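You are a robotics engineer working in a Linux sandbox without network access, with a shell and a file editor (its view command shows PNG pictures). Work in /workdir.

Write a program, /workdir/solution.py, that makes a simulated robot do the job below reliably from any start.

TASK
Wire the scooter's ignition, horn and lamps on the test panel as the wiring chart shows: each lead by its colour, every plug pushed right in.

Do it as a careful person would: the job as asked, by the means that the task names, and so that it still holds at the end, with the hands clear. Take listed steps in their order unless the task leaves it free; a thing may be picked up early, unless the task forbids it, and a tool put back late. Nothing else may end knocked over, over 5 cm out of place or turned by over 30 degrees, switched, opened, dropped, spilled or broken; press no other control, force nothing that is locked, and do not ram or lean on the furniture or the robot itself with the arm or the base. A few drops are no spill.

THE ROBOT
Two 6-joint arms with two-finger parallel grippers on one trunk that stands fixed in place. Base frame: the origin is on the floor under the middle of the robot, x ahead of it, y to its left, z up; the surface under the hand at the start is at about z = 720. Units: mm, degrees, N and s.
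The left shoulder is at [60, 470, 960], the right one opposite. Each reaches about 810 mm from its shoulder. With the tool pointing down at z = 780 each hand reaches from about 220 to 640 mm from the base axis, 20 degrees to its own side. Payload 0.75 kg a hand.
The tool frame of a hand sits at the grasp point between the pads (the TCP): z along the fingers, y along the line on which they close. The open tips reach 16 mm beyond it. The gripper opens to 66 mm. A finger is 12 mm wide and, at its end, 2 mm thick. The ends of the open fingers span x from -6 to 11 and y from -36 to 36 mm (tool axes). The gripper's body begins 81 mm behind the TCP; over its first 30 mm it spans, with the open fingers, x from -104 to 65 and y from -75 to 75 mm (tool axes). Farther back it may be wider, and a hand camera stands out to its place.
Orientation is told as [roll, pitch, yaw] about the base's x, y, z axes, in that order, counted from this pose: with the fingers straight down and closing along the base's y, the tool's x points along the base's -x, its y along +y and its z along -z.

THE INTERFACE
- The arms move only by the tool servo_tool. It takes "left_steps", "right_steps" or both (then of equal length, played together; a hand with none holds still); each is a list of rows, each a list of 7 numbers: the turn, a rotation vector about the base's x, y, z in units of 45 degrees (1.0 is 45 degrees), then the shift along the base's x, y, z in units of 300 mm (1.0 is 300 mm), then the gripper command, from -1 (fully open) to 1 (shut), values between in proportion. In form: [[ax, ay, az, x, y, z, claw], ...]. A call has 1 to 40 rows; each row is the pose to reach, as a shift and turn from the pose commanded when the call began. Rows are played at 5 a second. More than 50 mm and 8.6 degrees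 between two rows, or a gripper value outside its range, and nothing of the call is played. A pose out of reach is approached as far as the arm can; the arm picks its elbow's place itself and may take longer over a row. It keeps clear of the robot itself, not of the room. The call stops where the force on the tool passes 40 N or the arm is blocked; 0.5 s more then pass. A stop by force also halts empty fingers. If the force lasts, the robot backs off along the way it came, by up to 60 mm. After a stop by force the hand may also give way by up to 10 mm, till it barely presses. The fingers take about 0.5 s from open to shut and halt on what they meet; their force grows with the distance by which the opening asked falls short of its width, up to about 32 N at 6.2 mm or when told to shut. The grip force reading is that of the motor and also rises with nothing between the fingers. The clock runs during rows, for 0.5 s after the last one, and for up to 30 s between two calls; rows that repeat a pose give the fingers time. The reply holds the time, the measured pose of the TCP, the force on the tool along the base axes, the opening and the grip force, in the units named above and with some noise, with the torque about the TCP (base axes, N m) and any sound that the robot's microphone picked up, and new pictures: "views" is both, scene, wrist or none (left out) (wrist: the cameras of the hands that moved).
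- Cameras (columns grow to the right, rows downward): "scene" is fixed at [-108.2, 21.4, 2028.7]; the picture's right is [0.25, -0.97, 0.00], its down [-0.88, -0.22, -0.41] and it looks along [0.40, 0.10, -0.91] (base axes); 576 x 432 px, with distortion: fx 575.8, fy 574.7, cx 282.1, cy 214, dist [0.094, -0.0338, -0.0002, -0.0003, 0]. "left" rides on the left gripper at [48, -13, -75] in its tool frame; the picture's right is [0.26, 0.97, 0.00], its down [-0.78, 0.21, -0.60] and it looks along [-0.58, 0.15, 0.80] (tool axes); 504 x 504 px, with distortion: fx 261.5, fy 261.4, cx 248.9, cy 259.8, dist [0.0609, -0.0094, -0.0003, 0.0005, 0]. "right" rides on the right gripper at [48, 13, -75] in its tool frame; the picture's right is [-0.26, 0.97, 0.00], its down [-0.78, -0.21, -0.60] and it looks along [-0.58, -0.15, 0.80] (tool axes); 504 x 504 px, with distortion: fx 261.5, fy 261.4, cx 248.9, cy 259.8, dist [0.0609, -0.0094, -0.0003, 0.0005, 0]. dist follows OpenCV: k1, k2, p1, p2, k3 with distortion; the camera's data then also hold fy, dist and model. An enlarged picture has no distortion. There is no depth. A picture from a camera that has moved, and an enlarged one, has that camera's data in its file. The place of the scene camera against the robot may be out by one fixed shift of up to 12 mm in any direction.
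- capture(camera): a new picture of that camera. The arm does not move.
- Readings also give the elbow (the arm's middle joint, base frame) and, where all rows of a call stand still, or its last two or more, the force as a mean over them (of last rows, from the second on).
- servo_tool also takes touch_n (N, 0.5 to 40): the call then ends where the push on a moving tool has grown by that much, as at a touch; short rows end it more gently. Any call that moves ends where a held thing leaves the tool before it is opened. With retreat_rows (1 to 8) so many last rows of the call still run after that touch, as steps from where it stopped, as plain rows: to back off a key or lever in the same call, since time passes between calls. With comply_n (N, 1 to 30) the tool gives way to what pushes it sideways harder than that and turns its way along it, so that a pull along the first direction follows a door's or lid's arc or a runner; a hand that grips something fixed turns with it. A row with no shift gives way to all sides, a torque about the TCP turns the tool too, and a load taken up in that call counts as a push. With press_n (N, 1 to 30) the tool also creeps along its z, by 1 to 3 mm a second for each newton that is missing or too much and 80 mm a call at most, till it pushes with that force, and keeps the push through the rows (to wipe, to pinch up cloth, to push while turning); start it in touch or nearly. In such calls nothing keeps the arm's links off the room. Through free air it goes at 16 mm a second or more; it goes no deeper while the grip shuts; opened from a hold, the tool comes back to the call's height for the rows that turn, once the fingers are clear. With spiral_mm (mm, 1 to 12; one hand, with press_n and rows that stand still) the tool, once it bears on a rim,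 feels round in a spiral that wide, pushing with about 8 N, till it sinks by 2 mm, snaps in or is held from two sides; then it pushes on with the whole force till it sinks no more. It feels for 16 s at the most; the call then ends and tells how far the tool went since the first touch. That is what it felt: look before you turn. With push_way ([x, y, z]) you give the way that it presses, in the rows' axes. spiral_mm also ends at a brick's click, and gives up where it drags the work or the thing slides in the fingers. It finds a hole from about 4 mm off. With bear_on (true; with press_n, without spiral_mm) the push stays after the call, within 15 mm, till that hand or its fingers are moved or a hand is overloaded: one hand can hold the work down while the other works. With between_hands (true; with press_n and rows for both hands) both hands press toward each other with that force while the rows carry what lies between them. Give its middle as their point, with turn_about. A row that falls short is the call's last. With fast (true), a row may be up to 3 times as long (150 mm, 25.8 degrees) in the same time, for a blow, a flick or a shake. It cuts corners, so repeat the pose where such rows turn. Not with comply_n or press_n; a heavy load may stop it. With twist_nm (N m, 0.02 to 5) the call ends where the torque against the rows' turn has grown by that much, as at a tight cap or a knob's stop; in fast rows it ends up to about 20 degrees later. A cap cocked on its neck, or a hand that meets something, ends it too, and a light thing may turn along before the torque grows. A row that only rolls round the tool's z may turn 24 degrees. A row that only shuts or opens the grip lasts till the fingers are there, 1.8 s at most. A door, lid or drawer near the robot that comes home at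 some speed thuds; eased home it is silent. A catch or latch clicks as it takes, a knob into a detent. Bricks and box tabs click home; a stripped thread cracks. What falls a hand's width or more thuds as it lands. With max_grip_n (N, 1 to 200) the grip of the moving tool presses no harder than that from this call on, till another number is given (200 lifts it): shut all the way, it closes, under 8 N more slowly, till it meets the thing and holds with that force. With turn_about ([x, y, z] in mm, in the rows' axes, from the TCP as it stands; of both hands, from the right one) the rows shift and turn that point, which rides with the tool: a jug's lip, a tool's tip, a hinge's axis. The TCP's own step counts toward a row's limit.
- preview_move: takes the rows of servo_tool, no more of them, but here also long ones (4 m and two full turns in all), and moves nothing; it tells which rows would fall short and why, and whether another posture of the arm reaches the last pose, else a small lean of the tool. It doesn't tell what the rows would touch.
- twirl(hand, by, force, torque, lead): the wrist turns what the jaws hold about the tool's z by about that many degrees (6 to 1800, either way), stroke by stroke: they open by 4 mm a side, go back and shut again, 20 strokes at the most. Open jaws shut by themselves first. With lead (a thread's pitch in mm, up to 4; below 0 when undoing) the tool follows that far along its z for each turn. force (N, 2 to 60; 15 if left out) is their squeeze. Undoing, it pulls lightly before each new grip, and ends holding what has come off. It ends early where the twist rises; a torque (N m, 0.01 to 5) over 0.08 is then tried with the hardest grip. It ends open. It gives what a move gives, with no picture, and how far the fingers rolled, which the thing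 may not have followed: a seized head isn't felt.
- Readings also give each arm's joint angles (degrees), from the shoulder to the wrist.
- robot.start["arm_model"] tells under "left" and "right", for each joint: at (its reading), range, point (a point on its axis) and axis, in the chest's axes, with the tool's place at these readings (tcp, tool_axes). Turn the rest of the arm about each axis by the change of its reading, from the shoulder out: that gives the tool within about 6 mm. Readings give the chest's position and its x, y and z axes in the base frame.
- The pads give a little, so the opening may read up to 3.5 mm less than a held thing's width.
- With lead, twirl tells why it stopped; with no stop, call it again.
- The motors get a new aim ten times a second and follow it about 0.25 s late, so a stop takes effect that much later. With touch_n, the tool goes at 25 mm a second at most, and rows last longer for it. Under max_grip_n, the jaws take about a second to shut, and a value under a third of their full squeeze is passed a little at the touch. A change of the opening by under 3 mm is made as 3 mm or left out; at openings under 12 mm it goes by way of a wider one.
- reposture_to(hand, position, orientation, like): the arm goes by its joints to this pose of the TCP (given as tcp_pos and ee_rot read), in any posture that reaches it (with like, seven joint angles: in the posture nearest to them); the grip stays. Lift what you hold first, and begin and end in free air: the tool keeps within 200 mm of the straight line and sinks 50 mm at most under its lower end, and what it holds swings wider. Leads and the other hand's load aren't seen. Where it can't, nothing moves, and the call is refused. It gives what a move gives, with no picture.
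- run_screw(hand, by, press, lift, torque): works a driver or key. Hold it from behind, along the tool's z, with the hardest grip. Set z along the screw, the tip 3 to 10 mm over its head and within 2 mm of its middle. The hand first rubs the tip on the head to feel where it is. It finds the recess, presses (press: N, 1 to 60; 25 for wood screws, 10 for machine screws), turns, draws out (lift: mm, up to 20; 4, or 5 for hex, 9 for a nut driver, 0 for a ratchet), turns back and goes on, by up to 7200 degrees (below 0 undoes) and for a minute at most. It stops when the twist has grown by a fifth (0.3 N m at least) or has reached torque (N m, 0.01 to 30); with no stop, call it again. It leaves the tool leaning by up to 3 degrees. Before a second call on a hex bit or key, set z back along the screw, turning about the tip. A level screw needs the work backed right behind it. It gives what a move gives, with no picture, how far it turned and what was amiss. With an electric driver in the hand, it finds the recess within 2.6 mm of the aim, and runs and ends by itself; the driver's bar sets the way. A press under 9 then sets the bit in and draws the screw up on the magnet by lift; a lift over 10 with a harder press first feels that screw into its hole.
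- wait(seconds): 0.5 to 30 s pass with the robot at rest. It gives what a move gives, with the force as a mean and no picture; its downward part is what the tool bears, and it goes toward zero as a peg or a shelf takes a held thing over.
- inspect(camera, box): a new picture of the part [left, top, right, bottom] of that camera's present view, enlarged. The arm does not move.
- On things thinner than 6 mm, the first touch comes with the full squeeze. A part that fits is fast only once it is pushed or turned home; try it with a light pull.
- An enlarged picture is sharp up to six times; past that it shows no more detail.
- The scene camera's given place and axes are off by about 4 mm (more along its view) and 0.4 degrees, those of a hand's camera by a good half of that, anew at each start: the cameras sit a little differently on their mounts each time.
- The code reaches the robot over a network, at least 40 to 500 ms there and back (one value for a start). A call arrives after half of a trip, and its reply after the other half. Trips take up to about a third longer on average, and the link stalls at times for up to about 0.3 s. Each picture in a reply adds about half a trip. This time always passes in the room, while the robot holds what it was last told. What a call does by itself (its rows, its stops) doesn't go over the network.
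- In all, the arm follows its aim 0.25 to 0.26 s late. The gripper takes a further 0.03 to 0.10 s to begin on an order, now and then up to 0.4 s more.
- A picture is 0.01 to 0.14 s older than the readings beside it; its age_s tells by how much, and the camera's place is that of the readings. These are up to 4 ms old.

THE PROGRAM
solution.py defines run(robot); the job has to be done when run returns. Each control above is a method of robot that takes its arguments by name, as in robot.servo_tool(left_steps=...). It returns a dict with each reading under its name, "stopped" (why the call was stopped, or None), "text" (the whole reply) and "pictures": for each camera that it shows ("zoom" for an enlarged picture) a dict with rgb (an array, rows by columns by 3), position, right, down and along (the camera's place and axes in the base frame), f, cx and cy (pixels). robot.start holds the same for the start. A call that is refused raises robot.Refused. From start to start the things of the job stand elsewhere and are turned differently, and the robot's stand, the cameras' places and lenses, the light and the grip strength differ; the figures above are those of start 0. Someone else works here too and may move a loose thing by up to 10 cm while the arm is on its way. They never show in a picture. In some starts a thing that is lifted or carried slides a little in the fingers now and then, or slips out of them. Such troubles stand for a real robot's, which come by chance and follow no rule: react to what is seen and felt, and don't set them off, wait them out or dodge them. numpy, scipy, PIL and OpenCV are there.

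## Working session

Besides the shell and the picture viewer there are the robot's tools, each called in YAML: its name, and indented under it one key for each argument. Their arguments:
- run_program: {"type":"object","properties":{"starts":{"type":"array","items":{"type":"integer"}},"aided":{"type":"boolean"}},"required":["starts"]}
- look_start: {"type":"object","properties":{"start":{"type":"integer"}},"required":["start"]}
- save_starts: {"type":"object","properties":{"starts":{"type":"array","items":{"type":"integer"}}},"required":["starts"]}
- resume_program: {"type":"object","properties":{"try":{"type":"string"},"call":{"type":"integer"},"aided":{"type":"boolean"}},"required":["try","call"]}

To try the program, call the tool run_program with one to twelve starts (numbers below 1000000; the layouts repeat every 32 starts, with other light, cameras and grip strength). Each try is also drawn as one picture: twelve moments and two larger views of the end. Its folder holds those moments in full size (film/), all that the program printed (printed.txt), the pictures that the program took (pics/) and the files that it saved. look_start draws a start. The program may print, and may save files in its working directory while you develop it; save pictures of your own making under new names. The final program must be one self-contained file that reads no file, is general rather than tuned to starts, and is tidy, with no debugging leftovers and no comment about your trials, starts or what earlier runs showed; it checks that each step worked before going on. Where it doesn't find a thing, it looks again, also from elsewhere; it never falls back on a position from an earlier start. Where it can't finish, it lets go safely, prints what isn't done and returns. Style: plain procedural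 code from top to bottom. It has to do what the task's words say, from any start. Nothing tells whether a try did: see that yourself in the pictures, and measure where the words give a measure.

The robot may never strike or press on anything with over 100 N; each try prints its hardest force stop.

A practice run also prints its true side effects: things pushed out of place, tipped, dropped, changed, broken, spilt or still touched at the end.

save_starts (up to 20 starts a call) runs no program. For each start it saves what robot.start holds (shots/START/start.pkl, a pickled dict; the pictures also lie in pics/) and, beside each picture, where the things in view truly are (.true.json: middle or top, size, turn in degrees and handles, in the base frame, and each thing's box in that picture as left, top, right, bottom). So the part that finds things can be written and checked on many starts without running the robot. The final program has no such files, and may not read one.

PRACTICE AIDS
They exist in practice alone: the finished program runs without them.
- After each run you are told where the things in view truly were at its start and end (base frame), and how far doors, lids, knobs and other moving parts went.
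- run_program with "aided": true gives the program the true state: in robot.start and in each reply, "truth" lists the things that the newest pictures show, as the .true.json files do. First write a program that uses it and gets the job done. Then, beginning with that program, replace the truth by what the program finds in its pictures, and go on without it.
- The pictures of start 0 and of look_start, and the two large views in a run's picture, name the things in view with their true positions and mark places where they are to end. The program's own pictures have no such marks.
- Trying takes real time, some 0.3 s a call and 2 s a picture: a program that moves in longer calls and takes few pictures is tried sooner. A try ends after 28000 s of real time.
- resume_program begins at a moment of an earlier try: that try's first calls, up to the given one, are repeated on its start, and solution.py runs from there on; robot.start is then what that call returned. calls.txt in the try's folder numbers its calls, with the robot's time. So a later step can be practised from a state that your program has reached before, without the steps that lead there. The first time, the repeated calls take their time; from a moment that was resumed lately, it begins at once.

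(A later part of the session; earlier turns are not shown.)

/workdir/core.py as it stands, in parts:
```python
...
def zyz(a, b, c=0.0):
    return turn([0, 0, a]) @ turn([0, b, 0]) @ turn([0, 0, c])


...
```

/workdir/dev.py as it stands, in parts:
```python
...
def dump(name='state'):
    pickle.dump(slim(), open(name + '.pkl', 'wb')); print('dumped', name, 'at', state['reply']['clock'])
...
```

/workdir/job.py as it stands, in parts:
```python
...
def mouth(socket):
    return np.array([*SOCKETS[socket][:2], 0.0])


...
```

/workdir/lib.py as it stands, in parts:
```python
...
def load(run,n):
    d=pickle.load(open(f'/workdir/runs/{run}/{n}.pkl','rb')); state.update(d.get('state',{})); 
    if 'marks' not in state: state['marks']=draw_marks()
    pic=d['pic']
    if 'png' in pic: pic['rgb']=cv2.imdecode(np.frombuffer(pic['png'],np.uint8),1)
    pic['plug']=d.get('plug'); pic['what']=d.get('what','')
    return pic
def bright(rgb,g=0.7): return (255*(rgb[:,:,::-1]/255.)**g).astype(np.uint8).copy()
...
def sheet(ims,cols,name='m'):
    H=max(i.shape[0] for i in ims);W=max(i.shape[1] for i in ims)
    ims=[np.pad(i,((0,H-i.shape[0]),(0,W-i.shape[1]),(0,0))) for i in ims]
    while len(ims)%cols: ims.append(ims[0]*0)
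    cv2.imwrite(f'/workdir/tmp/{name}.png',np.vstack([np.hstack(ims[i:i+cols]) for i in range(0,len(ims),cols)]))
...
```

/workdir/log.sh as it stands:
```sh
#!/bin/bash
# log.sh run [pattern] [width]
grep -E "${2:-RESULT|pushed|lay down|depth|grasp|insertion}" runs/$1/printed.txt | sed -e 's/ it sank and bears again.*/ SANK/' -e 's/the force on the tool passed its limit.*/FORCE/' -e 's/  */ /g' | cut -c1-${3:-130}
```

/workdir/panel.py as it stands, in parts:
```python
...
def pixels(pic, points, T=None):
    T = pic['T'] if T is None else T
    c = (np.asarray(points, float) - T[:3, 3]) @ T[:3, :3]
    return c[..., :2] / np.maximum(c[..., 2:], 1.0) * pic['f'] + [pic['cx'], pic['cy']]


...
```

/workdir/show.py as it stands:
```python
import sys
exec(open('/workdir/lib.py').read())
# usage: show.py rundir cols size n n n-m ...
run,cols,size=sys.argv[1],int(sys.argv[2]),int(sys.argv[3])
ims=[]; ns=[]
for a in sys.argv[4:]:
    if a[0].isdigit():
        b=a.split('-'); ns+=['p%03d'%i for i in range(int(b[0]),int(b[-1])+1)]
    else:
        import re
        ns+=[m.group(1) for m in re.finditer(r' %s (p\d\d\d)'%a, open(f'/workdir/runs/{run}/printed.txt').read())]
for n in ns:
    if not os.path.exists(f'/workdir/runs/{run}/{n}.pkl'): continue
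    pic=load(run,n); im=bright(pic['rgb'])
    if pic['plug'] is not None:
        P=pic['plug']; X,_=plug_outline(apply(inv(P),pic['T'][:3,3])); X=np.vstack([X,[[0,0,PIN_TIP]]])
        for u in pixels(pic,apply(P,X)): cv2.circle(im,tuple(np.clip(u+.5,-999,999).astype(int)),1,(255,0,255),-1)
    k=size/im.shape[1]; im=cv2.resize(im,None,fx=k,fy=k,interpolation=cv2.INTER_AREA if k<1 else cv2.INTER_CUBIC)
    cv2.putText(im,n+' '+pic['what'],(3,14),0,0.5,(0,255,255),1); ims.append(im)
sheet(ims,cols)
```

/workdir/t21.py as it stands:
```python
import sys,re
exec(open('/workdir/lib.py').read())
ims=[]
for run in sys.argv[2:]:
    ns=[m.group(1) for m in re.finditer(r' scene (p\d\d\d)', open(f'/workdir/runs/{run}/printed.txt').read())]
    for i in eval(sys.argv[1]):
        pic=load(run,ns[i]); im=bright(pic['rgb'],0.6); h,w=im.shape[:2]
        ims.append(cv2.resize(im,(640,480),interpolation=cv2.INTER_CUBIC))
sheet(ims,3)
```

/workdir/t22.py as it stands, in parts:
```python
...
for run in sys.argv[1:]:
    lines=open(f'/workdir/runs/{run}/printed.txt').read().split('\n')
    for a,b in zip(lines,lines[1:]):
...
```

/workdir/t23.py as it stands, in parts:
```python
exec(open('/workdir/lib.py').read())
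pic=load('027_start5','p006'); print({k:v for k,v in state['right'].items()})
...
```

```bash
cd /workdir && awk '$1>385 && $1<450' runs/028_start33/printed.txt | cut -c1-220; awk '$1>875 && $1<928' runs/028_start33/printed.txt | cut -c1-220; cat lib.py; tail -c 3500 runs/028_start33/printed.txt | head -c 600; ls runs/028_start33 | grep -v pkl
```

```text
 385.3 l overlook p071 [-117.5 253.1 -27.6] 5 | -106 250 155 q -11 10 104 -1 68 -2 g 66.0
 385.3 l plug p072 white 0.94 0.85 [-117.7 210.1 -19.8] [-0.62 0.55 -0.56] | -106 250 155 q -11 10 104 -1 68 -2 g 66.0
 385.3 l options  ((0.80, left)) | -106 250 155 q -11 10 104 -1 68 -2 g 66.0
 385.3 l grasp  0.80 (32, 50, 7, 0) [-117.7 210.1 -19.8] 138.02 | -106 250 155 q -11 10 104 -1 68 -2 g 66.0
 390.1 l plug p073 white 0.76 0.76 [-118.0 210.3 -19.6] [-0.61 0.55 -0.57] | -114 212 33 q -15 27 104 -4 58 30 g 32.0
 393.1 l plug p074 white 0.41 0.75 [-117.9 210.0 -20.1] [-0.61 0.55 -0.57] | -116 211 1 q -15 31 106 -4 52 30 g 32.0
 398.0 l down  [0.11 0.06 0.09 -0.48 -0.77 -0.12] | -115 208 -7 q -16 32 105 -4 51 30 g 32.0
 401.0 l plug p075 white 0.60 0.49 [-128.1 217.5 3.1] [-0.60 0.55 -0.58] | -116 208 22 q -16 28 105 -4 55 30 g 12.7
 401.0 l held  False [3.1 -0.1 14.2] 50.03 | -116 208 22 q -16 28 105 -4 55 30 g 12.7
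 401.0 l insertion  0.10 20 | -116 208 22 q -16 28 105 -4 55 30 g 12.7
 409.2 l plug p076 white 0.36 0.42 [5.9 25.5 38.4] [-0.05 0.00 -1.00] | -4 21 59 q -47 45 81 63 55 -109 g 12.7
 409.2 l held  False [3.1 -0.1 14.2] 50.03 | -4 21 59 q -47 45 81 63 55 -109 g 12.7
 412.1 l over p077 4 | -6 19 47 q -47 45 83 65 53 -112 g 12.7
 412.1 l plug p078 white 0.34 0.40 [2.8 22.2 31.9] [-0.16 -0.07 -0.98] | -6 19 47 q -47 45 83 65 53 -112 g 12.7
 412.1 l held  False [3.1 -0.1 14.2] 50.03 | -6 19 47 q -47 45 83 65 53 -112 g 12.7
 421.7 l enter  [3.5 -0.3 8.3] [3.4 -0.3 8.3] [2.5 -0.4 4.2] [-4.1 -3.3 -6.7] | -13 15 31 q -48 47 83 68 53 -113 g 13.0
 424.0 l pushed  B 9 [-8.7 -9.7 -20.7] 29  | -19 13 17 q -48 49 83 66 53 -113 g 12.6
 424.9 l plug p079 white 0.16 0.36 [-4.3 20.3 5.3] [-0.25 -0.03 -0.97] | -20 14 18 q -48 49 83 66 53 -112 g 12.6
 424.9 l held  False [3.1 -0.1 14.2] 50.03 | -20 14 18 q -48 49 83 66 53 -112 g 12.6
 428.8 l plug p080 white 0.64 0.27 [8.2 24.5 4.9] [-0.01 0.00 -1.00] | -42 15 6 q -50 48 85 63 54 -111 g 25.2
 428.8 l short  None | -42 15 6 q -50 48 85 63 54 -111 g 25.2
 443.7 l overlook p081 [-8.1 15.0 -20.0] 36 | -38 34 158 q -32 28 77 -1 62 -2 g 66.0
 443.7 l plug p082 white 0.99 0.89 [-5.3 49.5 9.6] [-0.86 0.49 -0.17] | -38 34 159 q -32 28 77 -1 62 -2 g 66.0
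 443.7 l options  ((inf, left)) | -38 34 159 q -32 28 77 -1 62 -2 g 66.0
 443.7 l scene p083 | -38 34 159 q -32 28 77 -1 62 -2 g 66.0
 877.8 r plug p202 blue 0.56 0.77 [-143.7 -176.8 3.7] [-0.44 0.90 -0.01] | -148 -170 10 q 42 46 84 53 43 79 g 12.9
 877.8 r held  True [2.6 0.7 12.2] 50.02 | -148 -170 10 q 42 46 84 53 43 79 g 12.9
 877.8 r insertion  5.60 45 | -148 -170 10 q 42 46 84 53 43 79 g 12.9
 884.0 r plug p203 blue 0.48 0.47 [-72.9 -5.5 57.1] [0.45 0.16 -0.88] | -73 -10 49 q 59 64 42 -19 26 25 g 12.9
 884.0 r held  False [2.6 0.7 12.2] 50.02 | -73 -10 49 q 59 64 42 -19 26 25 g 12.9
 886.5 r over p204 16 | -70 -11 44 q 60 64 45 -28 22 34 g 12.7
 886.5 r plug p205 blue 0.72 0.46 [-63.3 -3.2 47.5] [0.72 0.39 -0.58] | -70 -11 44 q 60 64 45 -28 22 34 g 12.7
 886.5 r held  False [2.6 0.7 12.2] 50.02 | -70 -11 44 q 60 64 45 -28 22 34 g 12.7
 895.1 r enter  [-0.8 -1.1 1.9] [0.1 -0.4 3.3] [-0.1 0.0 1.7] [0.8 -0.5 -1.6] | -72 -12 35 q 60 64 46 -29 21 36 g 12.7
 908.5 r pushed  A 3 [-3.3 -0.3 -13.9] 2  9 [0.0 0.4 -17.7] 6  13 [-1.2 0.2 -17.9] 10  17 [-1.9 0.2 -18.4] 10  20 [-2.3 0.2 -18.9] 14  22 [-2.4 0.1 -18.9] 14  | -74 -12 17 q 60 66 46 -29 20 33 g 12.7
 909.5 r plug p206 blue 0.78 0.51 [-73.6 -7.5 27.3] [0.52 0.21 -0.83] | -74 -12 19 q 60 66 46 -28 19 31 g 12.7
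 909.5 r held  False [2.6 0.7 12.2] 50.02 | -74 -12 19 q 60 66 46 -28 19 31 g 12.7
 914.2 r plug p207 blue 0.58 0.32 [-59.1 -2.7 11.0] [0.04 0.76 -0.65] | -81 -19 35 q 60 61 52 -31 18 34 g 25.7
 914.2 r short  None | -81 -19 35 q 60 61 52 -31 18 34 g 25.7
 926.6 r overlook p208 [-77.3 -15.3 -20.0] 26 | -122 -82 145 q 57 42 59 -1 47 1 g 66.0
 926.6 r plug p209 blue 1.00 0.31 [5.6 -139.8 8.8] [-0.99 -0.03 -0.14] | -122 -82 145 q 57 42 59 -1 47 1 g 66.0
 926.6 r plug p210 blue 1.00 0.30 [-4.9 -140.1 23.4] [0.98 0.03 -0.18] | -122 -82 145 q 57 42 59 -1 47 1 g 66.0
 926.6 r plug p211 blue 0.95 0 [-6.4 -150.6 -26.3] [-0.63 0.05 0.78] | -122 -82 146 q 57 42 59 -1 47 1 g 66.0
 926.6 r plug p212 blue 1.00 0.83 [-52.9 -3.0 10.1] [-0.67 0.70 -0.23] | -122 -82 146 q 57 42 59 -1 47 1 g 66.0
 926.6 l options  ((9.11, left)) | -232 298 268 q -6 -21 116 -1 85 -9 g 65.7
import os
for f in ('core.py','panel.py','plug.py','job.py','dev.py'):
    exec(open('/workdir/'+f).read())
def load(run,n):
    d=pickle.load(open(f'/workdir/runs/{run}/{n}.pkl','rb')); state.update(d.get('state',{})); 
    if 'marks' not in state: state['marks']=draw_marks()
    pic=d['pic']
    if 'png' in pic: pic['rgb']=cv2.imdecode(np.frombuffer(pic['png'],np.uint8),1)
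    pic['plug']=d.get('plug'); pic['what']=d.get('what','')
    return pic
def bright(rgb,g=0.7): return (255*(rgb[:,:,::-1]/255.)**g).astype(np.uint8).copy()
def overlay(pic,P,k=3,half=40,g=0.7):
    im=cv2.resize(bright(pic['rgb'],g),None,fx=k,fy=k,interpolation=cv2.INTER_CUBIC)
    X,_=plug_outline(apply(inv(P),pic['T'][:3,3])); X=np.vstack([X,[[0,0,PIN_TIP]]])
    for u in pixels(pic,apply(P,X)): cv2.circle(im,tuple(((u+.5)*k).astype(int)),1,(255,0,255),-1)
    c=(pixels(pic,P[:3,3])+.5)*k; s=half*k*pic['f']/norm(P[:3,3]-pic['T'][:3,3])
    M=np.array([[s/200,0,c[0]-s],[0,s/200,c[1]-s]])
    return cv2.warpAffine(im,M,(400,400),flags=cv2.WARP_INVERSE_MAP|cv2.INTER_LINEAR)
def sheet(ims,cols,name='m'):
    H=max(i.shape[0] for i in ims);W=max(i.shape[1] for i in ims)
    ims=[np.pad(i,((0,H-i.shape[0]),(0,W-i.shape[1]),(0,0))) for i in ims]
    while len(ims)%cols: ims.append(ims[0]*0)
    cv2.imwrite(f'/workdir/tmp/{name}.png',np.vstack([np.hstack(ims[i:i+cols]) for i in range(0,len(ims),cols)]))
class Fake: pass
def offline(s):
    import json
    r=Fake(); r.start=pickle.load(open(f'/workdir/shots/{s}/start.pkl','rb')); start_up(r)
    state['x']=np.zeros(66); state['seated']={}; state['prices']={}; state['at work']=None
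    state['x'][3:6]=[*CENTRES[s],768]
import json
CENTRES={int(k):v for k,v in json.load(open('/workdir/centres.json')).items()} if os.path.exists('/workdir/centres.json') else {}
 one | -86 -36 63 q -42 28 109 119 3 -124 g 65.8
1986.9 l SHORT  [-232.0 296.9 259.8] | -86 -36 63 q -42 28 109 119 3 -124 g 65.8
1987.9 l SHORT  [-232.0 296.9 259.8] | -86 -37 63 q -43 28 109 119 4 -123 g 65.8
1989.0 l SHORT  [-232.0 296.9 259.8] | -88 -36 62 q -43 28 109 111 3 -114 g 65.8
Not done: no white plug is home in COIL STOP.
Not done: no green plug is home in SWITCH HORN.
Not done: no purple plug is home in SWITCH TAIL.
1989.0 l scene p541 | -88 -36 62 q -43 28 109 111 3 -114 g 65.8
                                                                                                     calls.txt
film
film.png
pics
printed.txt
solution.py
```

```bash
cd /workdir && python3 show.py 028_start33 4 400 73-76 78 79 81 82 202 203 205 206
```

```text
(no output)
```

View /workdir/tmp/m.png

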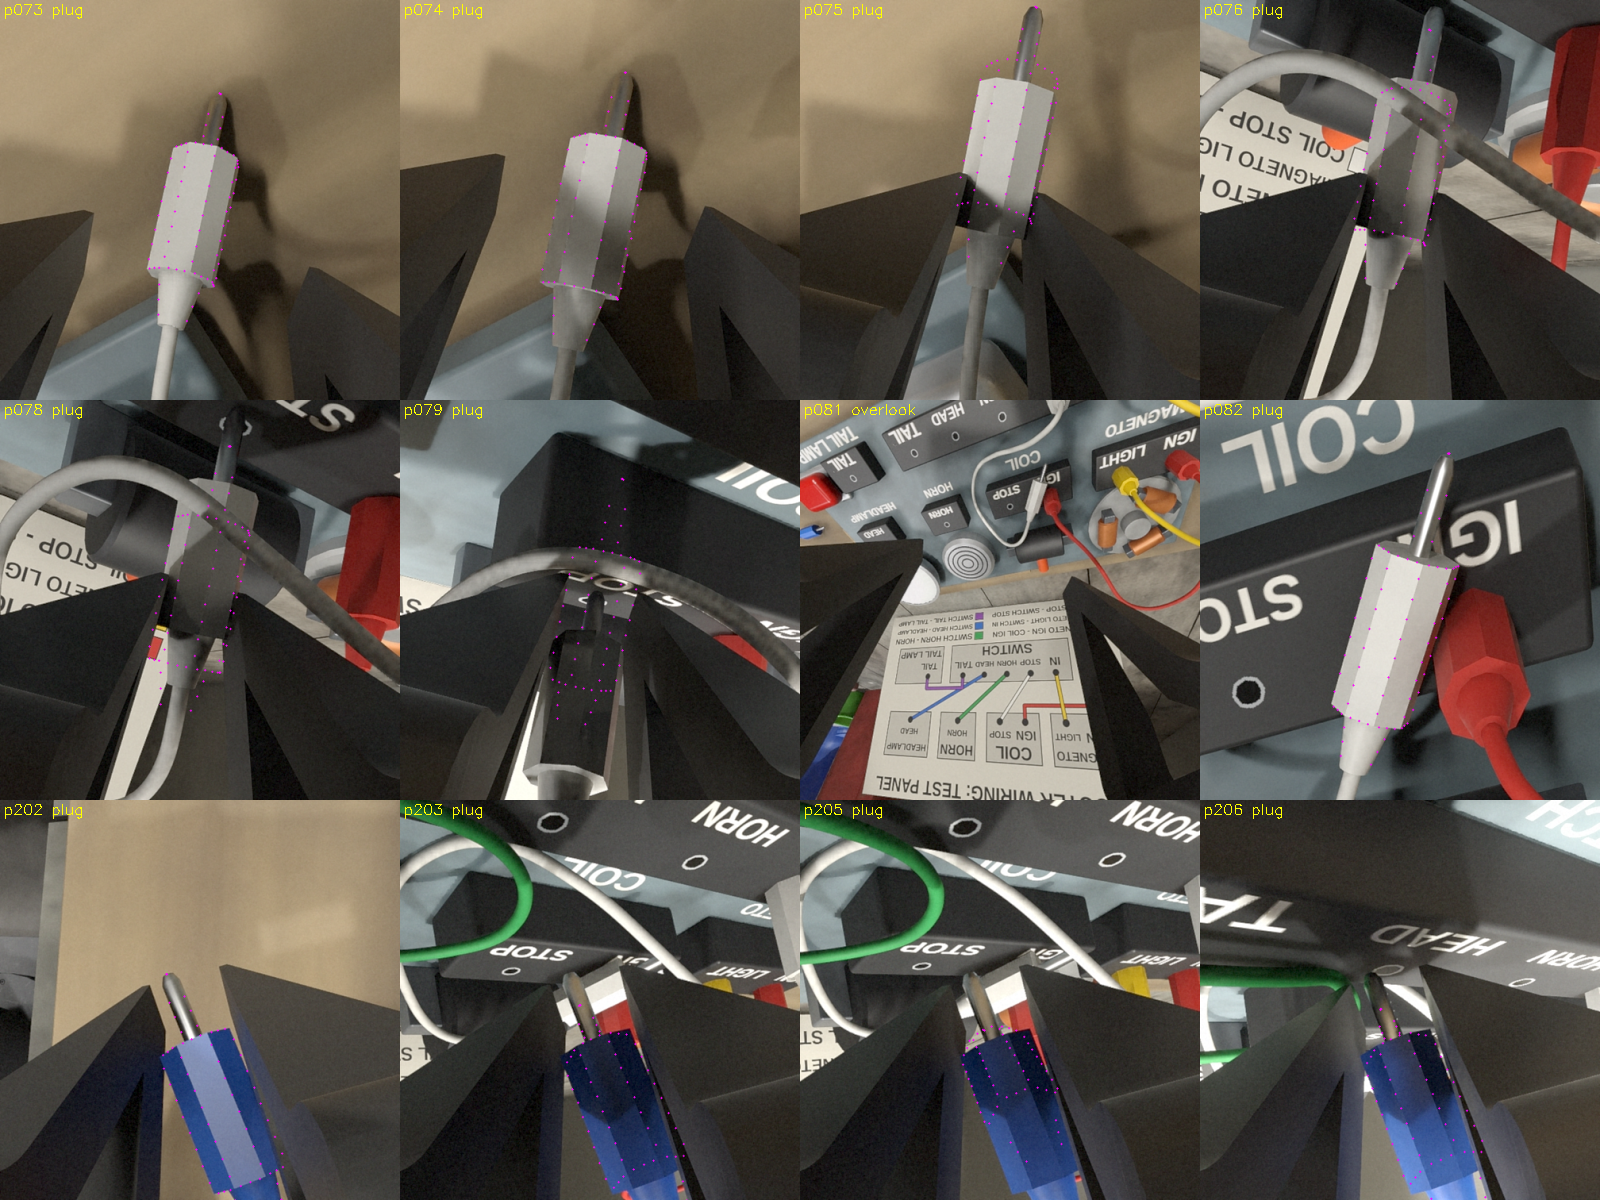

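```bash
cd /workdir && python3 t21.py "[3,5,11]" 028_start38 028_start55 && grep -n "" runs/028_start33/calls.txt | sed -n '1,5p;40,44p' | cut -c1-150; grep dumped runs/028_start33/printed.txt
```

```text
1:1 0.1 s inspect
2:2 2.8 s servo_tool
3:3 2.9 s inspect
4:4 5.4 s servo_tool
5:5 5.5 s inspect
40:40 76.0 s inspect
41:41 77.6 s servo_tool
42:42 77.7 s inspect
43:43 77.9 s inspect
44:44 79.1 s servo_tool
dumped learnt at 49.6
dumped MAGNETO_IGN at 100.0
dumped COIL_IGN at 183.8
dumped MAGNETO_LIGHT at 229.9
dumped SWITCH_IN at 281.0
dumped SWITCH_STOP at 379.7
dumped COIL_STOP at 443.7
dumped HORN_HORN at 702.9
dumped SWITCH_HORN at 738.2
dumped HEADLAMP_HEAD at 817.7
dumped SWITCH_HEAD at 1068.5
dumped TAIL_LAMP_TAIL at 1126.1
dumped SWITCH_TAIL at 1407.9
dumped COIL_STOP at 1447.5
dumped SWITCH_HORN at 1489.5
dumped COIL_STOP at 1702.1
dumped SWITCH_HORN at 1736.8
```

View /workdir/tmp/m.png

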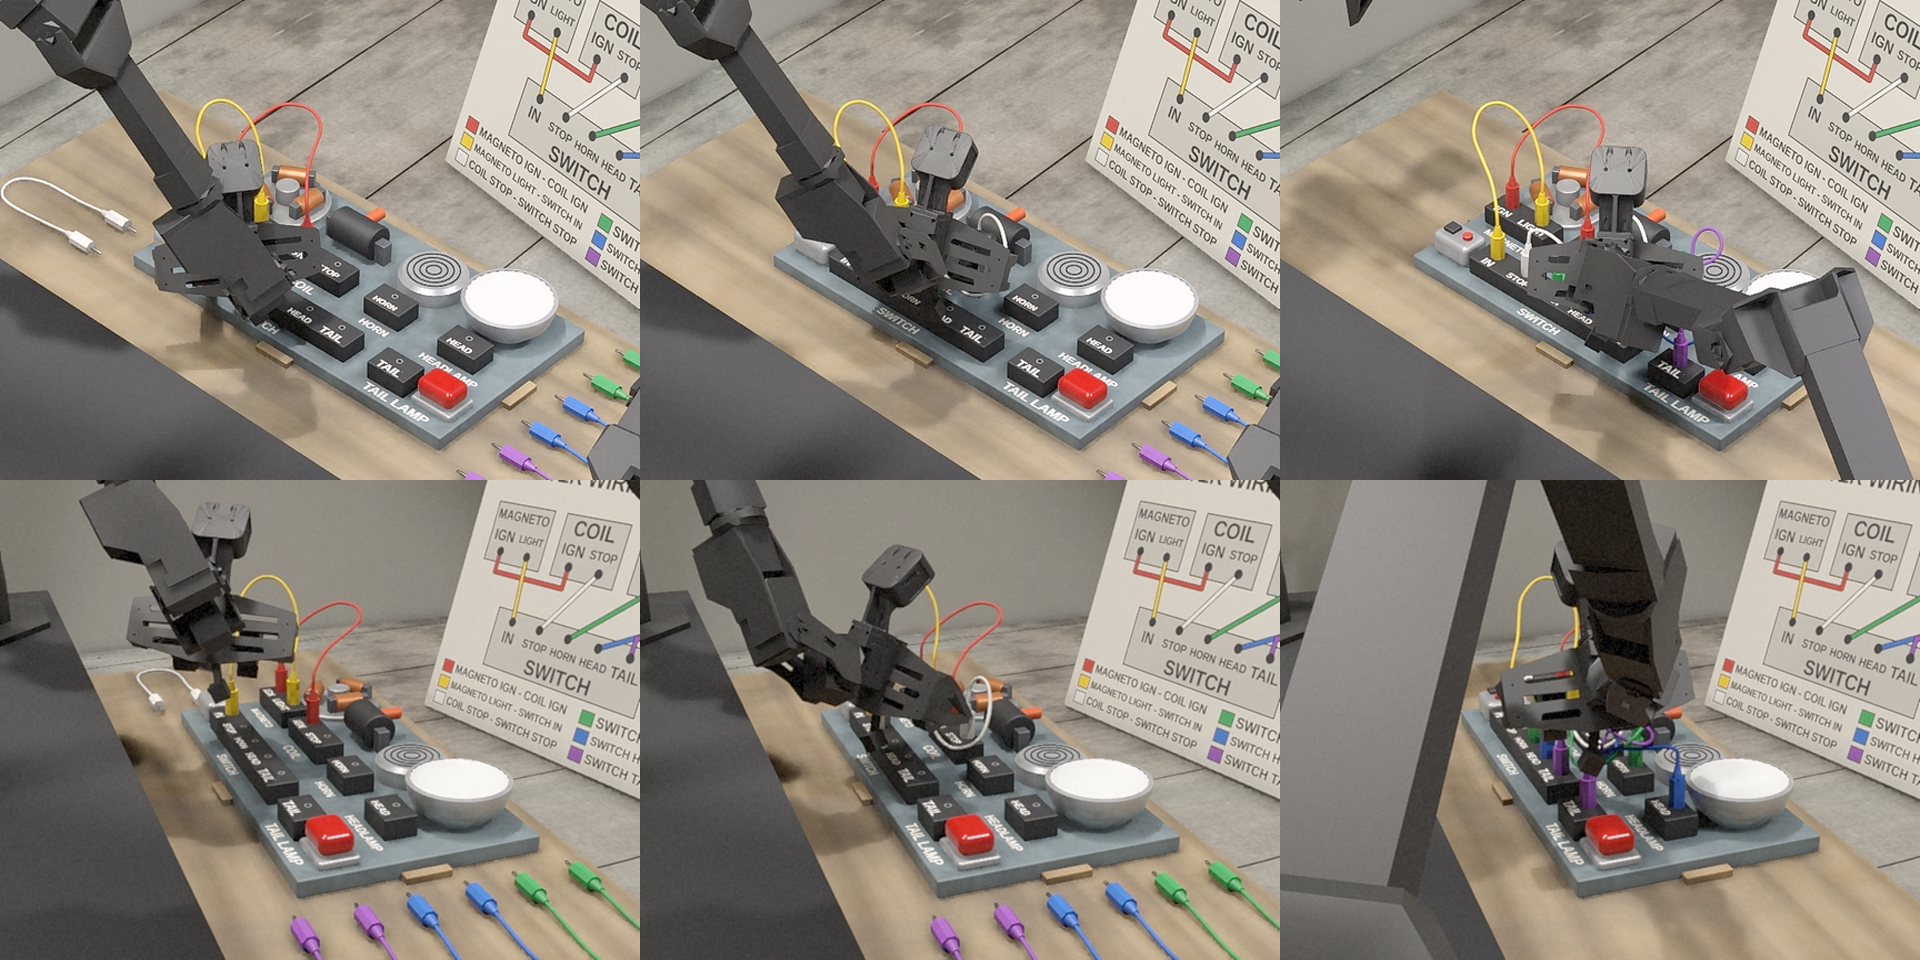

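```bash
cd /workdir && python3 t21.py "[-1]" 028_start38 028_start55 028_start35 028_start33 027_start5 027_start30; for r in 028_start38 028_start55 028_start35 027_start5 027_start30; do echo $r; ./log.sh $r "RESULT|rest " 75 | awk '/RESULT/{printf "%s %s; ", $2,$4; next}{printf "[%s %s %s %s %s] ", $2,$5,$6,$7,$9}'; echo; done
```

```text
028_start38
red IGN; red IGN; yellow LIGHT; yellow IN; white STOP; white STOP; green HORN; [r None ([-150.0 -160.0 -150.00)] green HORN; blue HEAD; [r 50 ([-150.0 -200.0 135.00)] [r 50 ([-150.0 -200.0 120.00)] blue HEAD; purple LAMP; [r 50 ([-90.0 -245.0 -30.00)] purple TAIL; 
028_start55
red IGN; red IGN; yellow LIGHT; yellow IN; white STOP; white STOP; green HORN; [r None ([-150.0 -160.0 -165.00)] green HORN; blue HEAD; [r 50 ([45.0 -245.0 -0.00)] [r 50 ([45.0 -245.0 0.00)] [r 50 ([45.0 -245.0 -0.00)] [r 50 ([-150.0 -200.0 135.00)] blue HEAD; purple LAMP; purple TAIL; 
028_start35
red IGN; red IGN; yellow LIGHT; yellow IN; white STOP; white STOP; green HORN; [r 61 ([-150.0 -160.0 165.00)] [r None None | -161] green HORN; blue HEAD; [r 50 ([-150.0 -240.0 165.00)] [r 50 ([-150.0 -240.0 165.00)] blue HEAD; purple LAMP; purple TAIL; 
027_start5
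red IGN; red IGN; yellow LIGHT; yellow IN; white STOP; white STOP; green HORN; [r 61 ([-150.0 -160.0 165.00)] green HORN; blue HEAD; [r 50 ([45.0 -245.0 0.00)] blue HEAD; purple LAMP; purple TAIL; 
027_start30
red IGN; red IGN; yellow LIGHT; yellow IN; [l 50 ([-150.0 160.0 -105.00)] [l 50 ([-150.0 160.0 15.00)] white STOP; white STOP; green HORN; [r 50 ([-150.0 -160.0 -15.00)] [r 50 ([-150.0 -160.0 105.00)] [r None None | -169] green HORN; [r 50 ([-150.0 -160.0 105.00)] blue HEAD; [r 50 ([-150.0 -200.0 120.00)] [r 50 ([-150.0 -160.0 105.00)] [r 50 ([-150.0 -160.0 105.00)] blue HEAD; purple LAMP; [r 50 ([-90.0 -245.0 -30.00)] purple TAIL; 
```

View /workdir/tmp/m.png

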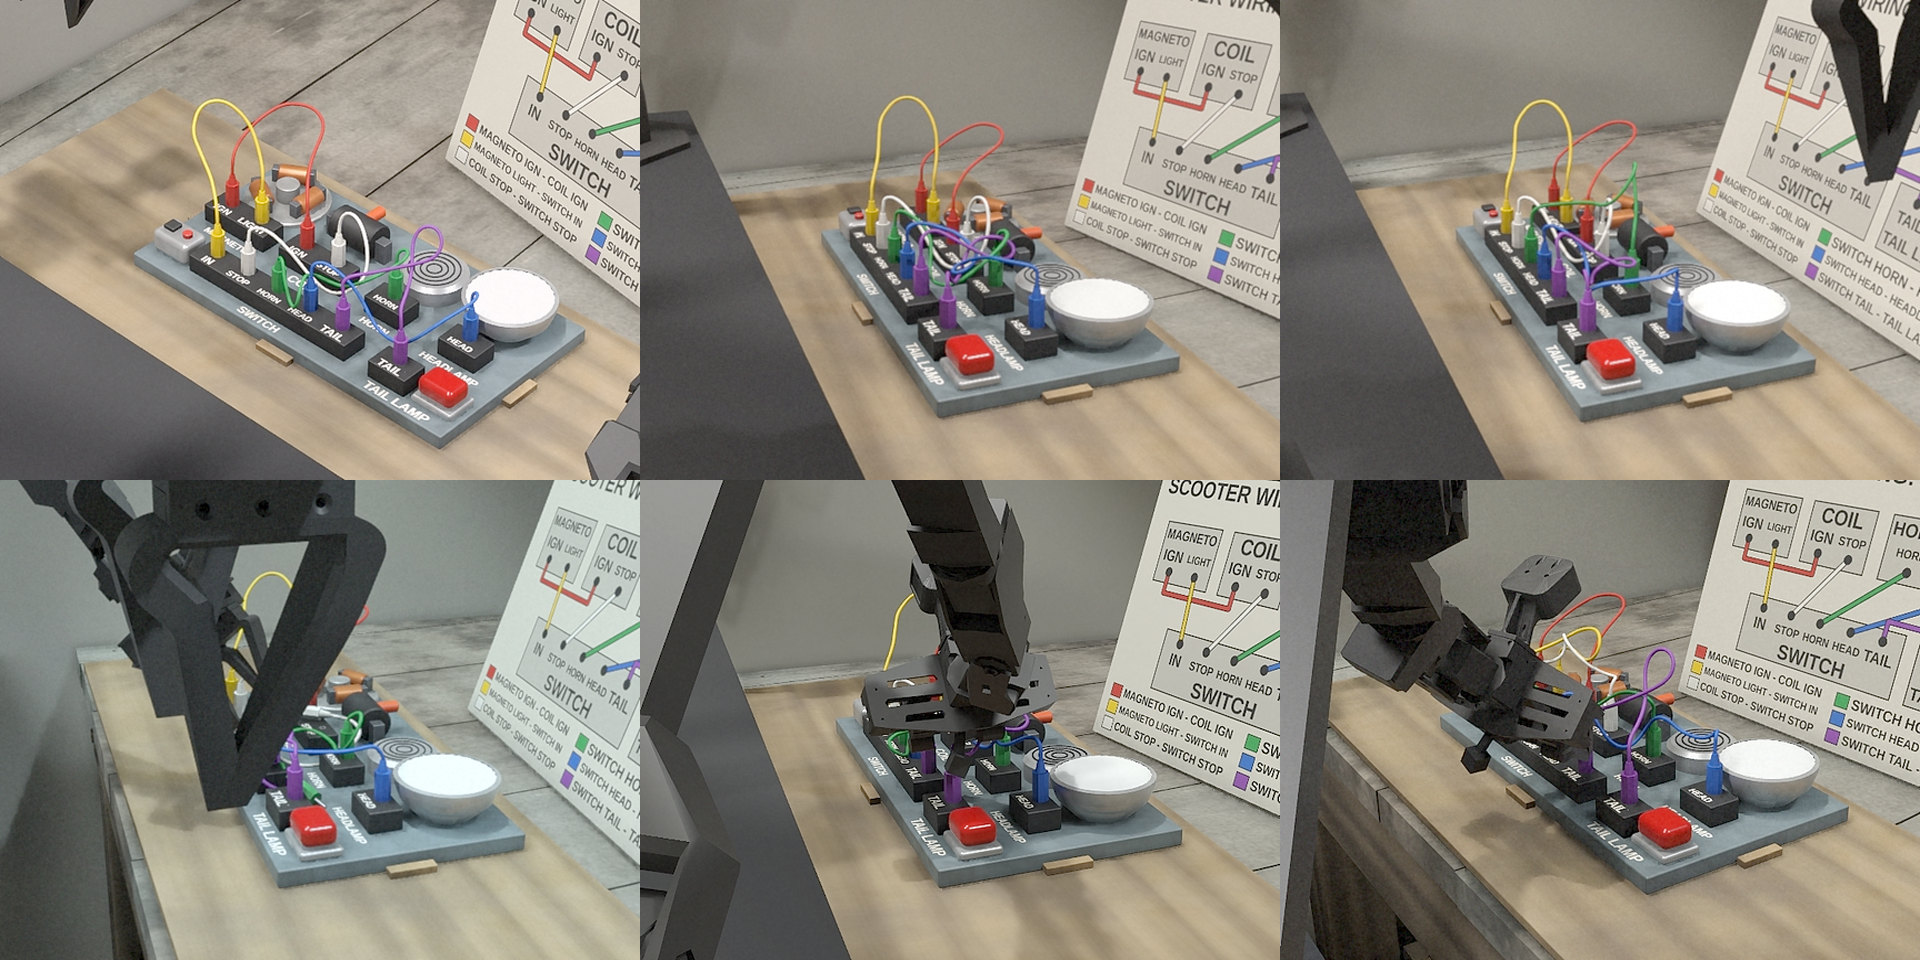

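```bash
cd /workdir && cat > t24.py <<'E'
import sys,re
exec(open('/workdir/lib.py').read())
ims=[]
for run in sys.argv[2:]:
    txt=open(f'/workdir/runs/{run}/printed.txt').read()
    for sock in eval(sys.argv[1]):
        part=txt[:txt.index(sock+' True')] if sock+' True' in txt else txt[:txt.index(sock+' False')]
        part=part[part.rindex('\nRESULT',0,len(part)-30):]
        ns=re.findall(r' over (p\d\d\d)',part)
        if not ns: ims.append(np.zeros((320,320,3),np.uint8)); continue
        pic=load(run,ns[0]); im=bright(pic['rgb'],0.6)
        for u in pixels(pic,[mouth(sock)+7*zyz(a,90)[:,2] for a in range(0,360,20)]): cv2.circle(im,tuple(u.astype(int)),1,(0,255,255),-1)
        im=cv2.resize(im,(320,320),interpolation=cv2.INTER_AREA); cv2.putText(im,run[-7:]+' '+sock,(3,14),0,0.5,(0,255,255),1); ims.append(im)
sheet(ims,6)
E
python3 t24.py "['SWITCH HORN','SWITCH HEAD','SWITCH TAIL']" 028_start38 028_start55 028_start35 028_start49 027_start5 027_start30
```

```text
(no output)
```

View /workdir/tmp/m.png

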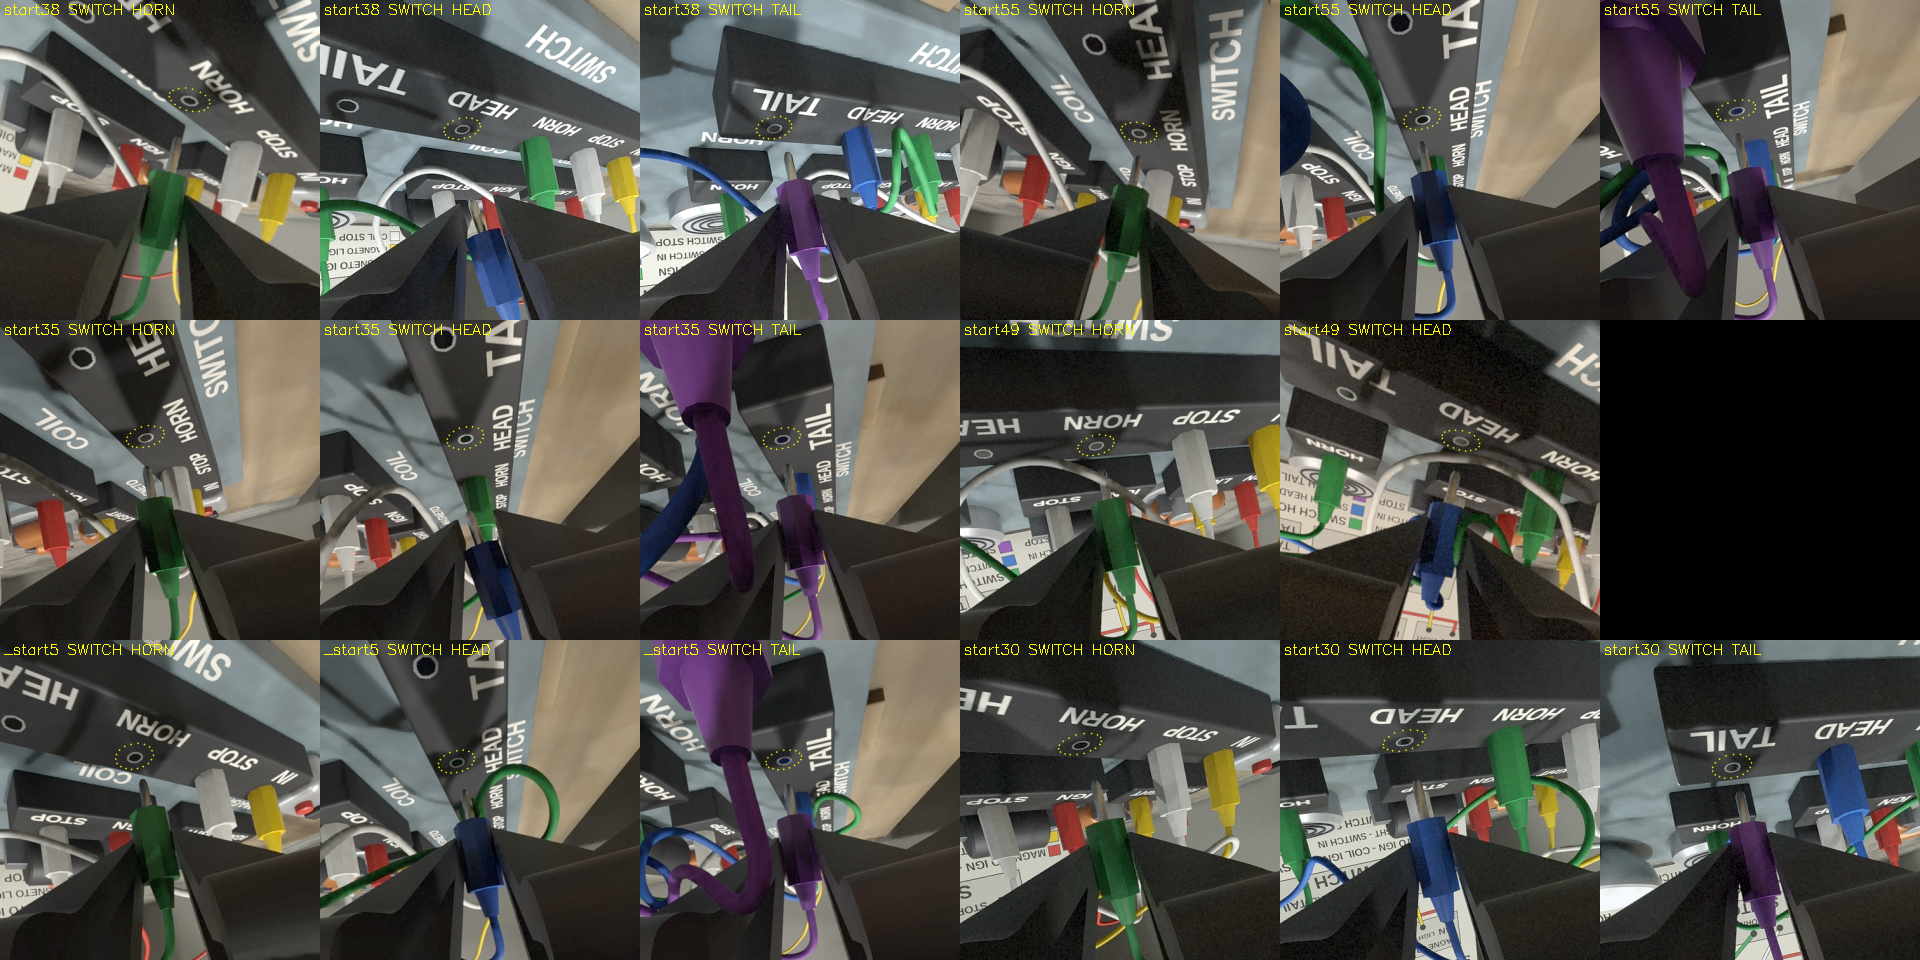

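```bash
cd /workdir && nproc && cat > t25.py <<'E'
import sys,re,glob
exec(open('/workdir/lib.py').read())
items=[]
for d in sorted(glob.glob('/workdir/runs/02[678]_*')):
    run=os.path.basename(d); L=open(d+'/printed.txt').read().split('\n')
    for a,b in zip(L,L[1:]):
        if ' held ' in b and ' plug p' in a:
            w=a.split(); items.append((run,w[3],{'l':'left','r':'right'}[w[1]],w[4],float(w[6]),'held  True' in b, float(w[0])))
pickle.dump(items,open('tmp/held.pkl','wb'))
print(len(items),sum(not i[5] for i in items))
from collections import Counter
print(Counter((i[3],i[5]) for i in items))
bad=[i for i in items if not i[5]]
ims=[]
for run,n,hand,col,share,ok,t in bad[::max(1,len(bad)//40)][:48]:
    pic=load(run,n); im=cv2.resize(bright(pic['rgb'],0.6),(240,240),interpolation=cv2.INTER_AREA); cv2.putText(im,f'{run[-2:]} {n} {share}',(3,14),0,0.5,(0,255,255),1); ims.append(im)
sheet(ims,8); print(pic['rgb'].shape,pic['f'])
E
python3 t25.py
```

```text
2
431 21
Counter({('blue', True): 121, ('green', True): 72, ('white', True): 60, ('red', True): 56, ('yellow', True): 54, ('purple', True): 47, ('blue', False): 12, ('white', False): 4, ('green', False): 3, ('red', False): 1, ('purple', False): 1})
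(504, 504, 3) 675.7
```

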